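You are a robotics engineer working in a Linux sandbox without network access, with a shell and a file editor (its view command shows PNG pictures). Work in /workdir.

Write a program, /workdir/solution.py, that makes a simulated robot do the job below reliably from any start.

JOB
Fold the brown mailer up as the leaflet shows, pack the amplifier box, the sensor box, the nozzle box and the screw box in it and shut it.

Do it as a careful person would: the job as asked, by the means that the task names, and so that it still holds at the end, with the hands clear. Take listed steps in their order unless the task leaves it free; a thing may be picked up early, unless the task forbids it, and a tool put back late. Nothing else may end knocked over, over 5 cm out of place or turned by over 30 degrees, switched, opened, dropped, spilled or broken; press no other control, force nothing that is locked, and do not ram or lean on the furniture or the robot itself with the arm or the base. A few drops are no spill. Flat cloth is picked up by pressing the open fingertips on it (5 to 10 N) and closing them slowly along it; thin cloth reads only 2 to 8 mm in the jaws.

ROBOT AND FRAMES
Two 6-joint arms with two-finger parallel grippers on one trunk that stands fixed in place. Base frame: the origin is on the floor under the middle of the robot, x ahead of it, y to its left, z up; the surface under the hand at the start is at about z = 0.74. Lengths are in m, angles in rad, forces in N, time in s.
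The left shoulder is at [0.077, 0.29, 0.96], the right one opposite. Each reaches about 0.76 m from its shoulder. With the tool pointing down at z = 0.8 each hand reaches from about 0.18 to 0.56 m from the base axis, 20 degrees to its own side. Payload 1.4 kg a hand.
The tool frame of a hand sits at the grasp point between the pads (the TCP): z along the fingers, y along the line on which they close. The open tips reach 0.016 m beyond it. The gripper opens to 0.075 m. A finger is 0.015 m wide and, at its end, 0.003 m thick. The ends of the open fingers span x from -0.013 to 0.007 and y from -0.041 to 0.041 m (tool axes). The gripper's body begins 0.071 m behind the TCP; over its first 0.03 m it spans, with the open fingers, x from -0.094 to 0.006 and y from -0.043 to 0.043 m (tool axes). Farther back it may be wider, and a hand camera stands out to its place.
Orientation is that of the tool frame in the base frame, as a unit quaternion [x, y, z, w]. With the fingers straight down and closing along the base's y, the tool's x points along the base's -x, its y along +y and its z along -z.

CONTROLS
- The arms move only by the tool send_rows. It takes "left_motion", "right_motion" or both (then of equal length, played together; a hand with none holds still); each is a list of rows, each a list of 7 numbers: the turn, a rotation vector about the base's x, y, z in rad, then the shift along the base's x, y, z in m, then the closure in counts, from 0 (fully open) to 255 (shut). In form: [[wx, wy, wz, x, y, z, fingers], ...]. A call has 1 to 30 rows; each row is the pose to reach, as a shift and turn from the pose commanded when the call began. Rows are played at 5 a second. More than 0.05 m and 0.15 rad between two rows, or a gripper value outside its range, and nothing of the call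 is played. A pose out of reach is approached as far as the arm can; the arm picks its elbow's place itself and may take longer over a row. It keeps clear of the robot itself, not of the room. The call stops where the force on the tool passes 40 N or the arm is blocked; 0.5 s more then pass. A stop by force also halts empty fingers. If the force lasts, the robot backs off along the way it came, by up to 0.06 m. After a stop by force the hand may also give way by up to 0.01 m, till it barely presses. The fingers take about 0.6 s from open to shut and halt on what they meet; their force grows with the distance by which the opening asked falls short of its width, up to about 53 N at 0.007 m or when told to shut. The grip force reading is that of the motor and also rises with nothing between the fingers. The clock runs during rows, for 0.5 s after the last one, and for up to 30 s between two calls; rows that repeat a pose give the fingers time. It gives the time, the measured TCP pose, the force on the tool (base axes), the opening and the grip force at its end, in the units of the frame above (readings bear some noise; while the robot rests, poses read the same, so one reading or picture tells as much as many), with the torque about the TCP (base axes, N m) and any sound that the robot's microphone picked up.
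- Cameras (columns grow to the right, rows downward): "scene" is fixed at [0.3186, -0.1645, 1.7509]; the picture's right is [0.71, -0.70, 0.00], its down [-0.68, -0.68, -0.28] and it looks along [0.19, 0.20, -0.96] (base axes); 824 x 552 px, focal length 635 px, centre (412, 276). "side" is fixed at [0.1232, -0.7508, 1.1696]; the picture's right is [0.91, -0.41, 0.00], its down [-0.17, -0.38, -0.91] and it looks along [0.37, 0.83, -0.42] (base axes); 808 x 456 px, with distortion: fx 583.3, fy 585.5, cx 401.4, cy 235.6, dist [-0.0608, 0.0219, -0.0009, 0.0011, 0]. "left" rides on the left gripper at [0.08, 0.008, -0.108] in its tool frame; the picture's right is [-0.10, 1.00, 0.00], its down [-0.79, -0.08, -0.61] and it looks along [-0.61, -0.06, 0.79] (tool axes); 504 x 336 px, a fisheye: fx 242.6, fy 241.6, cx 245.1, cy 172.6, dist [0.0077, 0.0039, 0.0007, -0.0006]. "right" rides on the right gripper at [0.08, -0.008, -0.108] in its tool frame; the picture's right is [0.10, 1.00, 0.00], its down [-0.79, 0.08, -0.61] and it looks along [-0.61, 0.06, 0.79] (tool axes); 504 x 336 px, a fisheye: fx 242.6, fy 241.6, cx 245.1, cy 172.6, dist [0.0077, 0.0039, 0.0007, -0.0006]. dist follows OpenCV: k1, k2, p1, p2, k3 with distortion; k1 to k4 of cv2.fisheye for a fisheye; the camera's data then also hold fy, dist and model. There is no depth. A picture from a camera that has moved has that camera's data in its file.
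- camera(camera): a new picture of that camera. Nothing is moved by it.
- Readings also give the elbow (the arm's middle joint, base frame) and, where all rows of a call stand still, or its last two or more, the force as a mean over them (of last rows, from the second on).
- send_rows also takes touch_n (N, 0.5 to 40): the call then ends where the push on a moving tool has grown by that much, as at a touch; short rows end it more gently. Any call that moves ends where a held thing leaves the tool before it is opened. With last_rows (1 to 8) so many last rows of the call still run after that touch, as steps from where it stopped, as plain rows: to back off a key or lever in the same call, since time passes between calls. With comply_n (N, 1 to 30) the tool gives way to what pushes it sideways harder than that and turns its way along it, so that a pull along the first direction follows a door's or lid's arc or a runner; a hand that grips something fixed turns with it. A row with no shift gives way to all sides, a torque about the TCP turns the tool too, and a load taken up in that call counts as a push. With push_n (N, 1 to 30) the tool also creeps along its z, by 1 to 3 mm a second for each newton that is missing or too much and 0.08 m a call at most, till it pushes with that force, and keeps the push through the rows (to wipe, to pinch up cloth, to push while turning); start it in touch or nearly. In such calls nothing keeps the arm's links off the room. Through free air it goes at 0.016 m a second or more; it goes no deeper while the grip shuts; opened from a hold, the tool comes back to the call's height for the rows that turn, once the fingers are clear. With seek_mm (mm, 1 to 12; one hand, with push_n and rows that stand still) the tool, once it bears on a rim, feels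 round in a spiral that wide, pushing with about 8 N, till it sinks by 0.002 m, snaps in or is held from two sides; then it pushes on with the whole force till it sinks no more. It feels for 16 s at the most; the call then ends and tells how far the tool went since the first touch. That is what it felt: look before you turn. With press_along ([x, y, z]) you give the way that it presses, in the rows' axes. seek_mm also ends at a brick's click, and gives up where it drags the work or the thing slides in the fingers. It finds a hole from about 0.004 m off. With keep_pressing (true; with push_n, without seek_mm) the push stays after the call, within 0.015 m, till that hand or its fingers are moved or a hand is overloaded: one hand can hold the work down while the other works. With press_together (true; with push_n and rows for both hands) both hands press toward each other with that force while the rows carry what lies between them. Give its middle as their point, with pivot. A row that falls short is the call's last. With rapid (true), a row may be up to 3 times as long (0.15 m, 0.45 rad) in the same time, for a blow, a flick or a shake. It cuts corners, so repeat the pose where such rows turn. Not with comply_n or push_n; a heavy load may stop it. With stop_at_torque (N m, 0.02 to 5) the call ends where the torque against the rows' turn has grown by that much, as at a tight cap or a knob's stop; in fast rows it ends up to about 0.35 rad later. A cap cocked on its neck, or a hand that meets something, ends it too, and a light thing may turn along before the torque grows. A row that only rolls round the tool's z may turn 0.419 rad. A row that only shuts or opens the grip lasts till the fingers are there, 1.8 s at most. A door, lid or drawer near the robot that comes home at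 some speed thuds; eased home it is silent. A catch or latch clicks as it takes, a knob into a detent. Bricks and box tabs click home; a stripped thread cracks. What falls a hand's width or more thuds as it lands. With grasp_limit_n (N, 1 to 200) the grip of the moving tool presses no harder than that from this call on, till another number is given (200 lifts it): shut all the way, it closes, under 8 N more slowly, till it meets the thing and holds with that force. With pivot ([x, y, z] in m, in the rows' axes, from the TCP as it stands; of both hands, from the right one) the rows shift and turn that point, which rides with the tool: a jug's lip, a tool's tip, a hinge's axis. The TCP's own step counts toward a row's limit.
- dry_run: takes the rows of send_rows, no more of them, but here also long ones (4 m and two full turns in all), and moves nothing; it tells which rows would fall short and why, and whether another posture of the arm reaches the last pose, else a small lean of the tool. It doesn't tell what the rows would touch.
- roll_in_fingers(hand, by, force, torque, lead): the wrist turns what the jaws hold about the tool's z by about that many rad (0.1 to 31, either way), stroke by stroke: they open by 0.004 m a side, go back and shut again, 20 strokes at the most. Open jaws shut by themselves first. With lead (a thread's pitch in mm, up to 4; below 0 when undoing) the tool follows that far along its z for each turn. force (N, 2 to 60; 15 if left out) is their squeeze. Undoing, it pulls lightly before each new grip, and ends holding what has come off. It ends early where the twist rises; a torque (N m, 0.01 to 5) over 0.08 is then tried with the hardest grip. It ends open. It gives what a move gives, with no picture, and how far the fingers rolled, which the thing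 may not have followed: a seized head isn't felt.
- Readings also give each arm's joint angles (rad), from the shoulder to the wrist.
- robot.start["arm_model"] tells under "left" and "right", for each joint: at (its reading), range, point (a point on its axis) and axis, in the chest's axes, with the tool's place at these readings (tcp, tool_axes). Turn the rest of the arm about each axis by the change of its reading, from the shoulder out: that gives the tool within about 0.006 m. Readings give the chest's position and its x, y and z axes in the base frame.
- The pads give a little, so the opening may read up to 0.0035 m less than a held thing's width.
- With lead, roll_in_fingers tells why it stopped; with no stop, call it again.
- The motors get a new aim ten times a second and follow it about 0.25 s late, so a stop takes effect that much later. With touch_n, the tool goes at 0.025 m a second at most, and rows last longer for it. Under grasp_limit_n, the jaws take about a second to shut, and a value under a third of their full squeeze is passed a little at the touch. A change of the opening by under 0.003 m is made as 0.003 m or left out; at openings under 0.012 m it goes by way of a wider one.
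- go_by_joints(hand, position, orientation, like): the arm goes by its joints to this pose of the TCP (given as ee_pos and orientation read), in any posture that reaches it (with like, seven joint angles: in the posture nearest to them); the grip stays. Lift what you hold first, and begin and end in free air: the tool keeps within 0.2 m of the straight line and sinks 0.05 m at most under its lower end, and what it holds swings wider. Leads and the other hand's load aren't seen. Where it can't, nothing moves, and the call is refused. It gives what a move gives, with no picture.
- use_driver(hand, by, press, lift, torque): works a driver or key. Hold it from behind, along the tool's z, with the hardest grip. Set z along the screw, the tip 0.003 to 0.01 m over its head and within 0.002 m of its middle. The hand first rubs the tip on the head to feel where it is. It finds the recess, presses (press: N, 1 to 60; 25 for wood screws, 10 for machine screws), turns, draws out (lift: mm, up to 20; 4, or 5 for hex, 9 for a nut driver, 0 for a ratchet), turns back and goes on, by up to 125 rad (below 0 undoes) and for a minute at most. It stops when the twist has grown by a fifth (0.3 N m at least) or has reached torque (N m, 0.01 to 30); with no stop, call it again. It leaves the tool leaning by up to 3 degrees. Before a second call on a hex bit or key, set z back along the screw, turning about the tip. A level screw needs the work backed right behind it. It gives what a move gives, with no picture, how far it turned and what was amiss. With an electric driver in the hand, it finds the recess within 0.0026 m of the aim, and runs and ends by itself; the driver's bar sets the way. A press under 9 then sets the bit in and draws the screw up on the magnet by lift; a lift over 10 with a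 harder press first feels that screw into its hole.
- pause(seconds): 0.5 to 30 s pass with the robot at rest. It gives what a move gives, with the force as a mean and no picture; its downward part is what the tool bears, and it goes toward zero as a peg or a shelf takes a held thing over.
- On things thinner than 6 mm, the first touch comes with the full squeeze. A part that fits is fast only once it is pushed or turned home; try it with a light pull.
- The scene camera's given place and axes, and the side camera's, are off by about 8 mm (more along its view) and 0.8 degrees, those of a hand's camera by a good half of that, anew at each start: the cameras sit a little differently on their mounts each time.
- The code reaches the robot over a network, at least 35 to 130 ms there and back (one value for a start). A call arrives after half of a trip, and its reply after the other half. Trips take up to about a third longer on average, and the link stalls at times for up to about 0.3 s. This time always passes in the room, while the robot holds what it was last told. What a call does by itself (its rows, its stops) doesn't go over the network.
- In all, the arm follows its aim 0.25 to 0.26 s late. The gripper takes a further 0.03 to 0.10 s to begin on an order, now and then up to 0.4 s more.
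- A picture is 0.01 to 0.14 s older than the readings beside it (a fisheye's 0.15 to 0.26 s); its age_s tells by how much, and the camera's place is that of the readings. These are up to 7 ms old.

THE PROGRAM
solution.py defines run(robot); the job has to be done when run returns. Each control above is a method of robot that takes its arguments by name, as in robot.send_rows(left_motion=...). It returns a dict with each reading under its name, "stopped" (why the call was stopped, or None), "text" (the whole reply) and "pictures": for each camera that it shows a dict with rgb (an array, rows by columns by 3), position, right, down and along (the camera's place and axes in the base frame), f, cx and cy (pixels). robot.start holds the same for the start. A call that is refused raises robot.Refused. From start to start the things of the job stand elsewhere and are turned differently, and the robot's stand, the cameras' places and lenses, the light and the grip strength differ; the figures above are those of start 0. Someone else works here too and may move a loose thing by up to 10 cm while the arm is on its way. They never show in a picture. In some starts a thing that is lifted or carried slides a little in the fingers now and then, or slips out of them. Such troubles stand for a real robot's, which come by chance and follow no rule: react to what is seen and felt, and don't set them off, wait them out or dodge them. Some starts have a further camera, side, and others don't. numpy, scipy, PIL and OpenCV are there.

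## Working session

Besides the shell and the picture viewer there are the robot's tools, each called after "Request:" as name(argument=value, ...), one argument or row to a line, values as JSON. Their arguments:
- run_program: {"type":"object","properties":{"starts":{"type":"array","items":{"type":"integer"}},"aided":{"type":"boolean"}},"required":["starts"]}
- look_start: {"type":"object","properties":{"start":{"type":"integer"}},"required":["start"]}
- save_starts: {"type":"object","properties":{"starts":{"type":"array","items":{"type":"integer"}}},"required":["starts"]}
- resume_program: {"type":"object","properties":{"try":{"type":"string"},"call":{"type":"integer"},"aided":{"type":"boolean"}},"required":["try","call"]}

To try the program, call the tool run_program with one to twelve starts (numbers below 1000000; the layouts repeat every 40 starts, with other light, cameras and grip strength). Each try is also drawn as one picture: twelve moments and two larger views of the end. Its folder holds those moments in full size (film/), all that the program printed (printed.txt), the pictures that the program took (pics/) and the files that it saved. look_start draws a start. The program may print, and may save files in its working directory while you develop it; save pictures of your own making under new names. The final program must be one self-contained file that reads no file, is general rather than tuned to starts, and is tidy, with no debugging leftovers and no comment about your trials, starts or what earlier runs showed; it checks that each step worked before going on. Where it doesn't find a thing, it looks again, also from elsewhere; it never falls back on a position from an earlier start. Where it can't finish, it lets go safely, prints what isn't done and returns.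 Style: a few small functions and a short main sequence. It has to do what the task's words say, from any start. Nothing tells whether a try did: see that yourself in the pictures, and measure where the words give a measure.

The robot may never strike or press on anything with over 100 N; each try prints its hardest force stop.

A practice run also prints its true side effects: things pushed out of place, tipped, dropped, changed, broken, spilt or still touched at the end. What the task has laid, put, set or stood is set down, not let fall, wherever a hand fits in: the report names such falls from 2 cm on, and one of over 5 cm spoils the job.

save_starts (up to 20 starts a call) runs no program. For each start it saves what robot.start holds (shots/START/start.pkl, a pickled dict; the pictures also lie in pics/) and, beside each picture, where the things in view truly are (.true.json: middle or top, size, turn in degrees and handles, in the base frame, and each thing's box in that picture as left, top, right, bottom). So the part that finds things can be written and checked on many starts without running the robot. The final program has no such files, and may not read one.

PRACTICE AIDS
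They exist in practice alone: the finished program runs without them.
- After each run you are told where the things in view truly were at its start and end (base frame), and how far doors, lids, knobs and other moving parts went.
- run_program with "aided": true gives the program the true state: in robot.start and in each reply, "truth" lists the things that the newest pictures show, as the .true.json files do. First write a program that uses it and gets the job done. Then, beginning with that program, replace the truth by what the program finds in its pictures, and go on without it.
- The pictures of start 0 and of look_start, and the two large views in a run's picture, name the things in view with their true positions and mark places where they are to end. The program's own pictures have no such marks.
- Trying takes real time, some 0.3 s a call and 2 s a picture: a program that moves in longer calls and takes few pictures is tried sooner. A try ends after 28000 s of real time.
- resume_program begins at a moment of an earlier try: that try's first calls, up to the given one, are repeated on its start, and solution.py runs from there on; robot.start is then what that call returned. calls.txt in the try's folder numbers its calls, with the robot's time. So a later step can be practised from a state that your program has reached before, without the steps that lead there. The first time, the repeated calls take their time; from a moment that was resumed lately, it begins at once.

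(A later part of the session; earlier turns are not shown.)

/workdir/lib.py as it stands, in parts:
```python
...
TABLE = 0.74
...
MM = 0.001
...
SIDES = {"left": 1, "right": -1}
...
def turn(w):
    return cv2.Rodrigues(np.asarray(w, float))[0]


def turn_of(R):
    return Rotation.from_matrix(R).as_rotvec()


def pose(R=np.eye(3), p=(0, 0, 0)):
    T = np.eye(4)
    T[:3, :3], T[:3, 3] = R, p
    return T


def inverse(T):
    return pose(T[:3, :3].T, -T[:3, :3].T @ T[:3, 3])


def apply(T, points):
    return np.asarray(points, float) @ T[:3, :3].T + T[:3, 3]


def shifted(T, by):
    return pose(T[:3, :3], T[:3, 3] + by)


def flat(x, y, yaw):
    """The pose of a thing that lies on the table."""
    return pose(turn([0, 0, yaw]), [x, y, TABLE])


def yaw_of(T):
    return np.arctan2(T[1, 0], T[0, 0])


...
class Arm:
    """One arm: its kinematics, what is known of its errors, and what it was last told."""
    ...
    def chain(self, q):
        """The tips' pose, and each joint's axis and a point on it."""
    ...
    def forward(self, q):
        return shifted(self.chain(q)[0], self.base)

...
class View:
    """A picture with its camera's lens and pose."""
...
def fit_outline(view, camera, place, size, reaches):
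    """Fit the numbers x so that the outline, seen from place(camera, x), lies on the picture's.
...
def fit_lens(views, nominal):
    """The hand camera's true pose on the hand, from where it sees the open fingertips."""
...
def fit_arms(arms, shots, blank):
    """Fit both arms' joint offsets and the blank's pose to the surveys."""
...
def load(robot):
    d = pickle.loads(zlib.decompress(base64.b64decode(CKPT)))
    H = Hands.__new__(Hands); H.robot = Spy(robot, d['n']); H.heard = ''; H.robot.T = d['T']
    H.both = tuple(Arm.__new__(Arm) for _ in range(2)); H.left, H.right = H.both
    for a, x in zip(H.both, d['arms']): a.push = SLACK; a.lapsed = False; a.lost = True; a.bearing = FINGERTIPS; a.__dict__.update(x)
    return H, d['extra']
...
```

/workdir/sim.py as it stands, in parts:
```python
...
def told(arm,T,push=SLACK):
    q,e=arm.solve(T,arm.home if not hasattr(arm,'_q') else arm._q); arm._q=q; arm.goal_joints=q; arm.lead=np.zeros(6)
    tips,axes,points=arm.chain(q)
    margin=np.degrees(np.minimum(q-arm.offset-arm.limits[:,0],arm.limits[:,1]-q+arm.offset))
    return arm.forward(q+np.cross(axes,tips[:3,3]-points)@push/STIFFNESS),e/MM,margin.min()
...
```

```bash
cd /workdir; cat > st1.py <<'E'
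from lib import *
import pickle,sys
res={}
for S in (8,1,2):
    D=pickle.load(open(f'runs/083_start{S}/study.pkl','rb')); blank=D['blank']
    arms={n:Arm(n,D['start']) for n in SIDES}
    for s in D['shots']: s['view']=View(dict(s['pic'],rgb=cv2.imdecode(s['jpg'],1)))
    shots={}
    for n,a in arms.items():
        fs=[s for s in D['shots'] if s['arm']==n and s['kind']=='free']; shots[a]=[]
        nominal=inverse(fs[0]['reading'])@fs[0]['view'].given
        a.lens=fit_lens([s['view'] for s in fs],nominal)
        for s in fs[:16]:
            c,ag=fit_outline(s['view'],inverse(blank)@s['view'].given,slide,3,(30,18)); c,ag=fit_outline(s['view'],c,nudge,6,(14,8,4,3,2))
            if ag>130: shots[a].append((s['joints'],c))
    lens0={n:a.lens.copy() for n,a in arms.items()}
    tb=fit_arms(list(arms.values()),shots,blank)
    print(S,[len(v) for v in shots.values()],tb[:2,3]*1000,np.degrees(yaw_of(tb)))
    out=[]
    for s in D['shots']:
        a=arms[s['arm']]; g=inverse(tb)@a.forward(s['joints']+a.offset)@a.lens
        c,ag=fit_outline(s['view'],g,nudge,6,(10,6,4,3,2))
        out.append({k:s[k] for k in ('arm','kind','push','joints','goal','force','reading')}|dict(cam=c,agree=ag))
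    print([o['agree'] for o in out])
    res[S]=dict(shots=out,arms=arms,lens0=lens0,blank=tb)
pickle.dump(res,open('study.pkl','wb'))
E
python3 st1.py
```

```text
8 [15, 14] [398.5  10.3] 2.7305577934338316
[118, 222, 166, 224, 205, 216, 205, 214, 131, 222, 187, 138, 194, 181, 219, 217, 236, 199, 209, 240, 230, 184, 150, 200, 183, 175, 204, 224, 234, 205, 73, 78, 78, 39, 143, 129, 132, 130, 196, 171, 174, 166, 139, 152, 181, 242, 170, 185, 180, 196, 213, 109, 183, 187, 118, 200, 164, 212, 190, 190, 121, 213, 204, 211, 209, 176, 200, 193, 215, 249, 228, 176, 97, 94, 93, 95, 158, 145, 143, 143, 196, 171, 165, 174]
1 [13, 13] [308.1 -50.2] 0.6978000973688603
[149, 200, 185, 200, 170, 213, 183, 224, 105, 133, 134, 124, 193, 206, 229, 221, 177, 234, 167, 141, 164, 193, 150, 162, 171, 137, 154, 150, 240, 122, 92, 81, 81, 36, 120, 112, 112, 117, 147, 136, 172, 121, 145, 100, 145, 166, 148, 175, 217, 166, 101, 179, 203, 162, 143, 168, 189, 170, 191, 171, 177, 156, 142, 155, 135, 187, 203, 220, 72, 76, 76, 77, 121, 120, 123, 122]
2 [15, 16] [ 480.9 -109.5] -22.842854118173634
[112, 221, 191, 206, 209, 227, 140, 177, 225, 186, 193, 197, 231, 197, 239, 214, 251, 0, 163, 204, 0, 0, 219, 215, 156, 235, 201, 163, 0, 0, 83, 87, 89, 87, 178, 152, 155, 156, 155, 193, 140, 199, 183, 201, 205, 235, 134, 218, 234, 217, 210, 221, 229, 229, 248, 245, 224, 161, 205, 183, 200, 175, 227, 278, 274, 222, 163, 241, 105, 95, 97, 95, 162, 143, 144, 140, 202, 197, 191, 191]
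```

```bash
cd /workdir; cat > st2.py <<'E'
from lib import *
import pickle,sys
np.set_printoptions(precision=2)
res=pickle.load(open('study.pkl','rb'))
def grav(a,q):
    T,ax,pt=a.chain(q); g=np.array([0,0,-9.81])
    tq=lambda c,k: np.cross(ax,c-pt)@g*(np.arange(6)<=k)
    # elbow, wrist centre, hand com
    return np.array([tq(pt[2],1),tq(pt[4],3),tq(apply(T,[-.035,0,-.13]),5)])
def model(a,s,e,kind):
    q=s['joints']+e[:6]
    if 'g' in kind:
        G=s['G']; tau=1.0*G[0]+1.2*G[1]+0.9*G[2]; q=q+e[15:21]*tau
    if 'b' in kind: q=q+e[21:27]*s['dir']
    if 's' in kind:
        G=s['G']; tau=1.0*G[0]+1.2*G[1]+0.9*G[2]; q=q+e[27:33]*np.tanh(tau/0.1)
    return shifted(a.chain(q)[0],e[6:9])
N=33
def errs(D,x,shots,kind):
    place=flat(*x[:3]); out=[]
    for s in shots:
        e=x[3:].reshape(2,-1)[int(s['arm']=='right')]; a=D['arms'][s['arm']]
        seen=place@s['cam']@inverse(D['lens0'][s['arm']])@pose(turn(e[9:12]),e[12:15]); told=model(a,s,e,kind)
        out.append(np.r_[seen[:3,3]-told[:3,3],turn_of(seen[:3,:3]@told[:3,:3].T)])
    return np.array(out)
def fit(D,shots,kind):
    b=D['blank']; x0=np.r_[b[:2,3],yaw_of(b)]
    pr=np.r_[[.025]*6,[.002]*3,[.005]*3,[.0007]*3,[.003]*3,[.02]*3,[.005]*12]
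    f=lambda x: np.r_[(x[:3]-x0)/[.02,.02,.05],x[3:]/np.r_[pr,pr],(errs(D,x,shots,kind)/([.0011]*3+[.006]*3)).ravel()]
    return least_squares(f,np.r_[x0,np.zeros(2*N)],loss='soft_l1',f_scale=1.5,x_scale=np.r_[.01,.01,.01,pr,pr],max_nfev=12).x
for D in res.values():
    for s in D['shots']:
        s['G']=grav(D['arms'][s['arm']],s['joints']); s['dir']=np.tanh((s['goal']-s['joints'])/.002)
if __name__=='__main__':
  for S,D in res.items():
    fs=[s for s in D['shots'] if s['kind']=='free' and s['agree']>130]
    for kind in ('','g','b','s','gbs'):
        x=fit(D,fs,kind); E=errs(D,x,fs,kind); e=x[3:].reshape(2,-1)
        print(S,kind,'blank',x[:2]*1000,'rms',np.sqrt((E**2).mean(0))*[1000,1000,1000,57,57,57],'max %.1f'%(np.linalg.norm(E[:,:3],axis=1).max()*1000))
        if kind=='gbs':
            for k in e: print('   off',np.degrees(k[:6]),'base',k[6:9]*1000,'\n   C',k[15:21]*1000,'b',np.degrees(k[21:27]),'s',np.degrees(k[27:33]))
E
time python3 st2.py
```

```text
8  blank [396.61  10.74] rms [1.79 2.02 1.27 0.34 0.42 0.47] max 10.2
8 g blank [397.1    9.31] rms [1.7  2.04 1.27 0.31 0.35 0.45] max 10.3
8 b blank [398.86   9.86] rms [1.5  1.68 1.13 0.28 0.33 0.29] max 8.9
8 s blank [396.3   10.83] rms [1.79 2.02 1.26 0.33 0.4  0.44] max 10.3
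8 gbs blank [398.97   9.43] rms [1.43 1.7  1.03 0.27 0.31 0.28] max 9.0
   off [-1.3   0.7  -0.38  1.38 -1.24 -0.2 ] base [ 0.38  1.57 -1.26] 
   C [ 0.   -0.13 -0.02  5.51  7.12  2.7 ] b [-0.2  -0.09  0.02 -0.04 -0.25 -0.24] s [ 0.    0.03 -0.01  0.25 -0.04  0.1 ]
   off [ 0.96 -0.98  0.19 -0.46  1.04 -2.18] base [-0.39 -1.56 -2.47] 
   C [-0.    1.82 -1.68  8.55  1.78  2.69] b [-0.23 -0.18 -0.07 -0.01 -0.23 -0.22] s [ 0.   -0.04  0.01 -0.02 -0.05  0.09]
1  blank [307.98 -50.65] rms [1.24 1.37 1.23 0.4  0.25 0.35] max 5.4
1 g blank [308.76 -50.8 ] rms [1.09 1.34 1.16 0.36 0.23 0.34] max 5.1
1 b blank [308.91 -50.47] rms [1.15 1.33 1.12 0.4  0.23 0.31] max 5.8
1 s blank [308.12 -50.23] rms [1.26 1.4  1.22 0.38 0.24 0.32] max 5.5
1 gbs blank [309.55 -50.52] rms [1.06 1.29 1.02 0.37 0.22 0.3 ] max 5.9
   off [ 0.46  0.26 -1.33  0.19  0.48 -2.62] base [-0.26 -0.69 -1.93] 
   C [-0.   -0.17  4.46  4.01 -6.79  2.76] b [-0.11 -0.07 -0.1  -0.08 -0.07 -0.13] s [-0.    0.01 -0.05  0.02  0.11  0.09]
   off [-0.78 -0.2  -0.34  1.24  0.4  -0.22] base [ 0.25  0.69 -1.78] 
   C [  0.     0.47   2.16   2.68 -17.63   0.62] b [-0.12 -0.13 -0.02 -0.04 -0.07 -0.03] s [ 0.   -0.01 -0.01 -0.   -0.02  0.02]
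2  blank [ 481.93 -109.43] rms [2.53 1.88 3.2  0.42 0.57 0.41] max 19.9
2 g blank [ 481.97 -109.73] rms [2.33 1.88 3.02 0.36 0.53 0.4 ] max 18.9
2 b blank [ 482.61 -109.94] rms [2.29 1.71 3.11 0.37 0.49 0.29] max 21.8
2 s blank [ 481.73 -109.31] rms [2.54 1.88 3.18 0.4  0.57 0.39] max 19.8
2 gbs blank [ 482.65 -110.06] rms [2.16 1.72 3.   0.34 0.47 0.28] max 20.8
   off [ 0.28 -0.37 -0.3  -2.93 -0.42  1.89] base [-0.07 -0.16  1.36] 
   C [-0.    0.26  4.28  5.41  0.89  4.1 ] b [-0.15 -0.12 -0.13 -0.13 -0.22 -0.13] s [-0.   -0.01 -0.01 -0.07  0.08  0.14]
   off [ 0.32 -0.54  0.32 -0.4   2.71  0.02] base [ 0.05  0.16 -1.5 ] 
   C [ 0.    1.16 -2.12  6.51  5.18 -4.99] b [-0.16 -0.18 -0.15 -0.21 -0.22 -0.29] s [ 0.   -0.02  0.01  0.05 -0.07 -0.16]
real	4m41.656s
user	4m53.701s
sys	0m0.200s
```

```bash
cd /workdir; cat > st3.py <<'E'
from lib import *
import pickle
np.set_printoptions(precision=1)
res=pickle.load(open('study.pkl','rb'))
for S,D in res.items():
    E=[]
    for s in D['shots']:
        a=D['arms'][s['arm']]; seen=D['blank']@s['cam']@inverse(a.lens); told=a.forward(s['joints']+a.offset)
        e=(seen[:3,3]-told[:3,3])/MM; r=np.degrees(turn_of(seen[:3,:3]@told[:3,:3].T))
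        if s['kind']=='free':
            if s['agree']>130: E.append(e)
        elif S!=2: print(S,s['arm'][0],s['kind'][0],s['push'],s['agree'],'seen-told',e,r,'z seen %.1f'%((seen[2,3]-TABLE)/MM),'Fz %.0f'%s['force'][2])
    n=np.linalg.norm(E,axis=1); print(S,'free pct',np.percentile(n,[50,75,90,100]))
E
python3 st3.py
```

```text
8 l n 0 73 seen-told [1.1 0.4 4.6] [ 0.1  0.  -0.1] z seen 27.7 Fz 4
8 l p 6 78 seen-told [2.3 1.2 4.8] [-0.4  0.3 -0.7] z seen 3.8 Fz 7
8 l p 14 78 seen-told [ 4.9 -2.   7.5] [-0.6  0.  -0.5] z seen 3.3 Fz 15
8 l p 22 39 seen-told [ 82.9 -18.3  48.1] [ 18.3  12.6 -24.9] z seen 40.9 Fz 23
8 l n 0 143 seen-told [ 0.2 -0.7  0.4] [0.4 0.3 0.1] z seen 24.6 Fz 1
8 l p 6 129 seen-told [ 0.7 -1.8  2.1] [ 0.1 -0.1  0.2] z seen 4.7 Fz 8
8 l p 14 132 seen-told [ 3.8 -2.3  4.2] [-0.3 -0.5  0. ] z seen 4.6 Fz 16
8 l p 22 130 seen-told [ 7.8 -4.4  8. ] [-0.8 -1.2  0.1] z seen 4.6 Fz 25
8 l n 0 196 seen-told [2.  2.  0.7] [-0.1  0.3  0.1] z seen 25.2 Fz 3
8 l p 6 171 seen-told [3.1 1.7 1.6] [-0.   0.1  0.2] z seen 3.0 Fz 8
8 l p 14 174 seen-told [4.1 1.5 3.2] [-0.  -0.1  0.2] z seen 2.8 Fz 16
8 l p 22 166 seen-told [ 6.5 -0.8  5.6] [-0.3 -0.7  0.2] z seen 2.7 Fz 24
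8 r n 0 97 seen-told [2.  0.8 2.7] [-0.2  0.  -0.2] z seen 24.4 Fz 4
8 r p 6 94 seen-told [0.6 5.  3.4] [0.1 0.1 0.1] z seen 2.8 Fz 10
8 r p 14 93 seen-told [3.  4.3 5.5] [0.5 0.2 0.3] z seen 2.9 Fz 17
8 r p 22 95 seen-told [4.1 6.3 7.5] [ 1.1 -0.1  0.2] z seen 2.3 Fz 25
8 r n 0 158 seen-told [-0.9  1.2  1.7] [-0.6  0.2  0. ] z seen 28.7 Fz 4
8 r p 6 145 seen-told [1.1 1.3 2.3] [-0.2 -0.  -0.2] z seen 5.6 Fz 9
8 r p 14 143 seen-told [1.3 2.1 3.7] [ 0.3 -0.1 -0.1] z seen 5.3 Fz 17
8 r p 22 143 seen-told [5.8 5.5 7.7] [ 0.8 -0.9 -0.1] z seen 5.4 Fz 24
8 r n 0 196 seen-told [ 2.1 -2.8  0.7] [-0.1  0.2 -0.1] z seen 29.7 Fz 2
8 r p 6 171 seen-told [ 3.7 -2.6  1.8] [ 0.1 -0.1 -0.2] z seen 3.8 Fz 7
8 r p 14 165 seen-told [ 4.2 -2.2  2.4] [ 0.1 -0.2 -0.3] z seen 3.6 Fz 15
8 r p 22 174 seen-told [7.7 0.5 5.7] [ 0.5 -0.8 -0.3] z seen 3.5 Fz 23
8 free pct [1.9 3.1 4.1 9.5]
1 l n 0 92 seen-told [ 0.4  0.1 -0.1] [ 0.1  0.2 -0.7] z seen 18.7 Fz 4
1 l p 6 81 seen-told [5.7 4.3 4.2] [ 0.1  0.6 -1.9] z seen 5.9 Fz 9
1 l p 14 81 seen-told [3.8 3.9 4.7] [-0.5  0.4 -1.4] z seen 4.9 Fz 18
1 l p 22 36 seen-told [-1.3 63.8 79.1] [15.3  5.4  8.3] z seen 76.4 Fz 24
1 l n 0 120 seen-told [ 1.7 -3.1 -1.7] [ 0.1 -0.1  0.5] z seen 23.4 Fz 2
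1 l p 6 112 seen-told [ 1.  -1.  -1.9] [-0.6 -0.3  0.6] z seen 3.4 Fz 10
1 l p 14 112 seen-told [ 4.7 -0.8  0.7] [-0.6 -0.1 -0.6] z seen 4.5 Fz 19
1 l p 22 117 seen-told [ 9.6 -6.3  6.3] [-1.6 -0.9 -0.4] z seen 4.3 Fz 26
1 r n 0 72 seen-told [-0.9  2.8 -1.5] [-0.1 -0.  -0.5] z seen 20.8 Fz 4
1 r p 6 76 seen-told [4.5 1.8 2. ] [0.1 0.6 1.3] z seen 3.6 Fz 11
1 r p 14 76 seen-told [4.5 1.4 3.5] [0.3 0.6 1.2] z seen 3.6 Fz 17
1 r p 22 77 seen-told [7.7 1.6 5. ] [0.7 0.5 1.8] z seen 3.6 Fz 23
1 r n 0 121 seen-told [ 0.5  2.5 -2.4] [-0.1  0.1 -0.2] z seen 21.6 Fz 2
1 r p 6 120 seen-told [ 1.9  7.3 -0.8] [-0.2  0.   0.1] z seen 3.6 Fz 12
1 r p 14 123 seen-told [ 1.6  7.6 -0.1] [ 0.3 -0.3 -0.5] z seen 2.8 Fz 20
1 r p 22 122 seen-told [ 9.4 10.3  3.3] [ 0.6 -0.8  0.1] z seen 3.7 Fz 24
1 free pct [1.6 2.4 3.6 5.7]
2 free pct [ 2.3  3.3  5.  19.5]
```

```bash
cd /workdir && ls && wc -l src/*.py
```

```text
cal0.py
exp.py
geo.py
lib.py
log8.pkl
mk.py
mont.py
pics
planviews.py
runs
shots
side.py
sim.py
solution.py
src
st1.py
st2.py
st3.py
start0
study.pkl
t.py
v
   98 src/a_math.py
  202 src/b_arm.py
  137 src/c_vision.py
  124 src/d_calib.py
   66 src/dev.py
   57 src/e_model.py
  214 src/g_fold.py
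  117 src/h_sides.py
   60 src/i_pack.py
  117 src/j_close.py
 1192 total
```

```bash
cd /workdir && cat src/a_math.py src/b_arm.py
```

```text
"""Fold a roll-end mailer with two arms, pack four small boxes in it and shut it.

Poses are 4x4 matrices. A hand's pose is that of the point between its fingertips.
The mailer's frame lies under the middle of its floor: u toward the lid, v to the left, z up.
"""
import re

import cv2
import numpy as np
from scipy.ndimage import map_coordinates
from scipy.optimize import least_squares
from scipy.spatial.transform import Rotation

TABLE = 0.74
CARD = 0.003
TIP = 0.016
MM = 0.001
OPEN, SHUT = 0.075, 0.0
SIDES = {"left": 1, "right": -1}


class Failed(Exception):
    """A step could not be done."""


# ---------------------------------------------------------------- geometry

def unit(v):
    return np.asarray(v, float) / np.linalg.norm(v)


def turn(w):
    return cv2.Rodrigues(np.asarray(w, float))[0]


def turn_of(R):
    return Rotation.from_matrix(R).as_rotvec()


def pose(R=np.eye(3), p=(0, 0, 0)):
    T = np.eye(4)
    T[:3, :3], T[:3, 3] = R, p
    return T


def inverse(T):
    return pose(T[:3, :3].T, -T[:3, :3].T @ T[:3, 3])


def apply(T, points):
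    return np.asarray(points, float) @ T[:3, :3].T + T[:3, 3]


def shifted(T, by):
    return pose(T[:3, :3], T[:3, 3] + by)


def flat(x, y, yaw):
    """The pose of a thing that lies on the table."""
    return pose(turn([0, 0, yaw]), [x, y, TABLE])


def yaw_of(T):
    return np.arctan2(T[1, 0], T[0, 0])


def wrap(angle, period=2 * np.pi):
    return (angle + period / 2) % period - period / 2


def about(point, axis, angle):
    R = turn(unit(axis) * angle)
    return pose(R, point - R @ np.asarray(point, float))


def between(A, B, t):
    R = turn(t * turn_of(B[:3, :3] @ A[:3, :3].T)) @ A[:3, :3]
    return pose(R, A[:3, 3] + t * (B[:3, 3] - A[:3, 3]))


def gap(A, B):
    """Distance and angle between two poses."""
    return np.linalg.norm(B[:3, 3] - A[:3, 3]), np.linalg.norm(turn_of(B[:3, :3] @ A[:3, :3].T))


def square(R):
    u, _, v = np.linalg.svd(np.asarray(R, float))
    return u @ v


def attitude(yaw=0, lean=0, toward=0):
    """Fingers down with the camera on the robot's side, turned by yaw, then leant so that
    they point toward the given bearing. All in degrees."""
    yaw, lean, toward = np.radians([yaw, lean, toward])
    down = np.diag([-1.0, 1, -1])
    return turn(lean * np.array([np.sin(toward), -np.cos(toward), 0])) @ turn([0, 0, yaw]) @ down


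# ---------------------------------------------------------------- arms

JOINTS = [0, 1, 3, 4, 5, 6]
STIFFNESS = np.array([78.0, 75, 65, 11, 11, 10])
SLACK = np.zeros(3)
TO_TIP = pose(p=[0, 0, TIP])
FINGERTIPS, PALM = np.zeros(3), MM * np.array([6, 0, -87])


class Arm:
    """One arm: its kinematics, what is known of its errors, and what it was last told."""

    def __init__(self, name, start):
        model, chest = start["arm_model"][name], np.array(start["chest position"])
        self.name, self.side = name, SIDES[name]
        self.home = np.array(model["at"])[JOINTS]
        self.limits = np.array(model["range"])[JOINTS]
        self.points = np.array(model["point"])[JOINTS] + chest
        self.axes = np.array([unit(model["axis"][j]) for j in JOINTS])
        self.tool = pose(square(np.transpose(model["tool_axes"])), model["tcp"] + chest) @ TO_TIP
        self.offset, self.base = np.zeros(6), np.zeros(3)
        self.friction = np.radians([0.2, 0.78, 0.45, 0.4, 0.45, 0.35])
        self.lens, self.lost, self.lapsed, self.bearing = None, True, False, FINGERTIPS
        self.read(start)
        self.opening = self.width
        self.rebase()

    def read(self, reply):
        n = self.name
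        self.reading = pose(Rotation.from_quat(reply[n + "_orientation"]).as_matrix(),
                            reply[n + "_ee_pos"]) @ TO_TIP
        self.joints = np.array(reply[n + "_joint angles"])[JOINTS]
        self.width = reply[n + "_gripper_width"]
        self.force = np.array(reply.get(n + "_mean force", reply[n + "_force"]))

    def rebase(self):
        """Take the place where the arm is for the one it was told to go to."""
        self.aim, self.lead, self.push = self.reading, np.zeros(6), SLACK
        self.goal_joints = self.joints + self.offset
        self.goal = self.true_pose()

    def chain(self, q):
        """The tips' pose, and each joint's axis and a point on it."""
        R, t, axes, points = np.eye(3), np.zeros(3), [], []
        for axis, point, angle in zip(self.axes, self.points, q - self.home):
            axes.append(R @ axis)
            points.append(R @ point + t)
            r = turn(axis * angle)
            t, R = t + R @ (point - r @ point), R @ r
        return pose(R, t) @ self.tool, np.array(axes), np.array(points)

    def forward(self, q):
        return shifted(self.chain(q)[0], self.base)

    def true_pose(self):
        return self.forward(self.joints + self.offset)

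    def solve(self, T, q=None, margin=0.02):
        """Joint angles for a true pose, and by how much they miss it."""
        q = self.goal_joints if q is None else q
        low, high = (self.limits + self.offset[:, None] + [margin, -margin]).T
        for _ in range(40):
            now, axes, points = self.chain(q)
            error = np.r_[T[:3, 3] - self.base - now[:3, 3],
                          0.1 * turn_of(T[:3, :3] @ now[:3, :3].T)]
            if np.linalg.norm(error) < 5e-5:
                break
            J = np.r_[np.cross(axes, now[:3, 3] - points).T, 0.1 * axes.T]
            for _ in range(2):
                step = J.T @ np.linalg.solve(J @ J.T + 2e-5 * np.eye(6), error)
                J = J * ~(((q <= low) & (step < 0)) | ((q >= high) & (step > 0)))
            new = np.clip(q + step * min(1, 0.4 / (np.abs(step).max() + 1e-9)), low, high)
            if np.abs(new - q).max() < 1e-4:
                break
            q = new
        return q, np.linalg.norm(error)

    def order(self, q, push=SLACK):
        """The pose to command so that the soft joints come to q and the tips push as asked."""
        self.lead = np.clip(self.lead + 3 * (q - self.goal_joints), -self.friction, self.friction)
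        self.goal_joints, self.push = q, push
        tips, axes, points = self.chain(q)
        told = q - self.offset + self.lead + np.cross(axes, apply(tips, self.bearing) - points) @ push / STIFFNESS
        return self.chain(np.clip(told, *(self.limits + [0.004, -0.004]).T))[0]


def row_between(start, T, opening):
    shift = (T @ inverse(TO_TIP))[:3, 3] - (start @ inverse(TO_TIP))[:3, 3]
    counts = np.clip(255 * (1 - opening / OPEN), 0, 255)
    return [*map(float, turn_of(T[:3, :3] @ start[:3, :3].T)), *map(float, shift), float(counts)]


class Hands:
    """Moves both arms along paths of true poses."""

    def __init__(self, robot):
        self.robot = robot
        self.left, self.right = (Arm(name, robot.start) for name in SIDES)
        self.both = self.left, self.right
        self.heard = ""

    def other(self, arm):
        return self.right if arm is self.left else self.left

    def take(self, reply):
        for arm in self.both:
            arm.read(reply)
        self.heard += reply["text"]
        return reply

    def picture(self, name):
        return self.robot.camera(camera=name)["pictures"][name]

    def jump(self, arm, T):
        """Go to a pose by the joints; this also makes the commanded pose known."""
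        q, _ = arm.solve(T)
        aim = arm.order(q)
        tcp = aim @ inverse(TO_TIP)
        like = np.insert(q - arm.offset, 2, 0)
        reply = self.take(self.robot.go_by_joints(
            hand=arm.name, position=tcp[:3, 3].tolist(), like=like.tolist(),
            orientation=Rotation.from_matrix(tcp[:3, :3]).as_quat().tolist()))
        arm.aim, arm.goal, arm.lost = aim, T, False
        return reply

    def travel(self, paths, speed=0.2, **options):
        """Move briskly through free air. An arm whose commanded pose was lost at a stop gets it anew."""
        stopped = self.move(paths, speed=speed, spin=0.7, **options)
        for arm in paths:
            if arm.lost and not stopped:
                self.jump(arm, arm.goal)
        return stopped

    def move(self, paths, speed=0.12, spin=0.55, **options):
        """paths maps arms to lists of waypoints. A waypoint is a pose, an opening, a push, or a
        tuple of such; what it leaves out stays. The arms pass their waypoints together.
        Returns why they were stopped, if they were."""
        steps = {arm: [] for arm in paths}
        last = {arm: (arm.goal, arm.opening, arm.push) for arm in paths}
        for i in range(max(map(len, paths.values()))):
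            ahead, count = {}, 1
            for arm, path in paths.items():
                ahead[arm] = waypoint(path[i], last[arm]) if i < len(path) else last[arm]
                (A, a, f), (B, b, g) = last[arm], ahead[arm]
                distance, angle = gap(A, B)
                count = max(count, 5 * distance / speed, 5 * angle / spin, abs(b - a) / 0.02,
                            np.linalg.norm(g - f) / 4)
            count = int(np.ceil(count - 1e-6))
            for arm in paths:
                (A, a, f), (B, b, g) = last[arm], ahead[arm]
                steps[arm] += [(between(A, B, t), a + (b - a) * t, f + (g - f) * t)
                               for t in np.arange(1, count + 1) / count]
            last = ahead
        return self.play(steps, **options)

    def play(self, steps, carrying=False, **options):
        """Send the steps as rows. An idle arm that lost its push at a stop gets it back."""
        rows = [{arm: (arm.order(arm.solve(T)[0], push), opening) for arm, (T, opening, push) in zip(steps, step)}
                for step in zip(*steps.values())]
        for arm in steps:
            arm.goal, arm.lapsed = steps[arm][-1][0], False
        while rows:
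            held = {arm: (arm.order(arm.goal_joints, arm.push), arm.opening) for arm in self.both if arm.lapsed}
            rows = [held | row for row in rows]
            rows = short_rows([{arm: (arm.aim, arm.opening) for arm in rows[0]}] + rows)
            batch = rows[:30]
            reply = self.take(self.robot.send_rows(**options, **{
                arm.name + "_motion": [row_between(arm.aim, *row[arm]) for row in batch] for arm in batch[0]}))
            stopped = reply["stopped"] or ("out of reach" if "out of reach" in reply["text"] else None)
            row = re.search(r"in row (\d+)", reply["stopped"] or "")
            done = min(int(row[1]), len(batch)) if row else len(batch)
            for arm, (aim, opening) in batch[done - 1].items():
                arm.aim, arm.opening, arm.lapsed = aim, opening, False
            for arm in self.both:
                if reply["stopped"] or arm.name + " hand out of reach" in reply["text"]:
                    arm.aim, arm.lost, arm.lapsed = arm.reading, True, arm not in steps and arm.push.any()
            if stopped and (carrying or "left the tool" not in stopped):
                for arm in steps:
                    if arm.aim is arm.reading:
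                        arm.rebase()
                return stopped
            rows = rows[done:] or rows[-1:] * bool(stopped)
        return None


def short_rows(rows):
    """The rows after the first, with more put in where the steps are too long."""
    out = []
    for last, row in zip(rows, rows[1:]):
        parts = max(int(np.ceil(max(d / 0.042, a / 0.14, 1e-6))) for d, a in (gap(last[arm][0], row[arm][0]) for arm in row))
        out += [{arm: (between(last[arm][0], T, k / parts), opening) for arm, (T, opening) in row.items()}
                for k in range(1, parts + 1)]
    return out


def waypoint(item, last):
    state = list(last)
    for part in item if isinstance(item, tuple) else (item,):
        state[(1, 2, 0)[np.ndim(part)]] = part
    return tuple(state)
```

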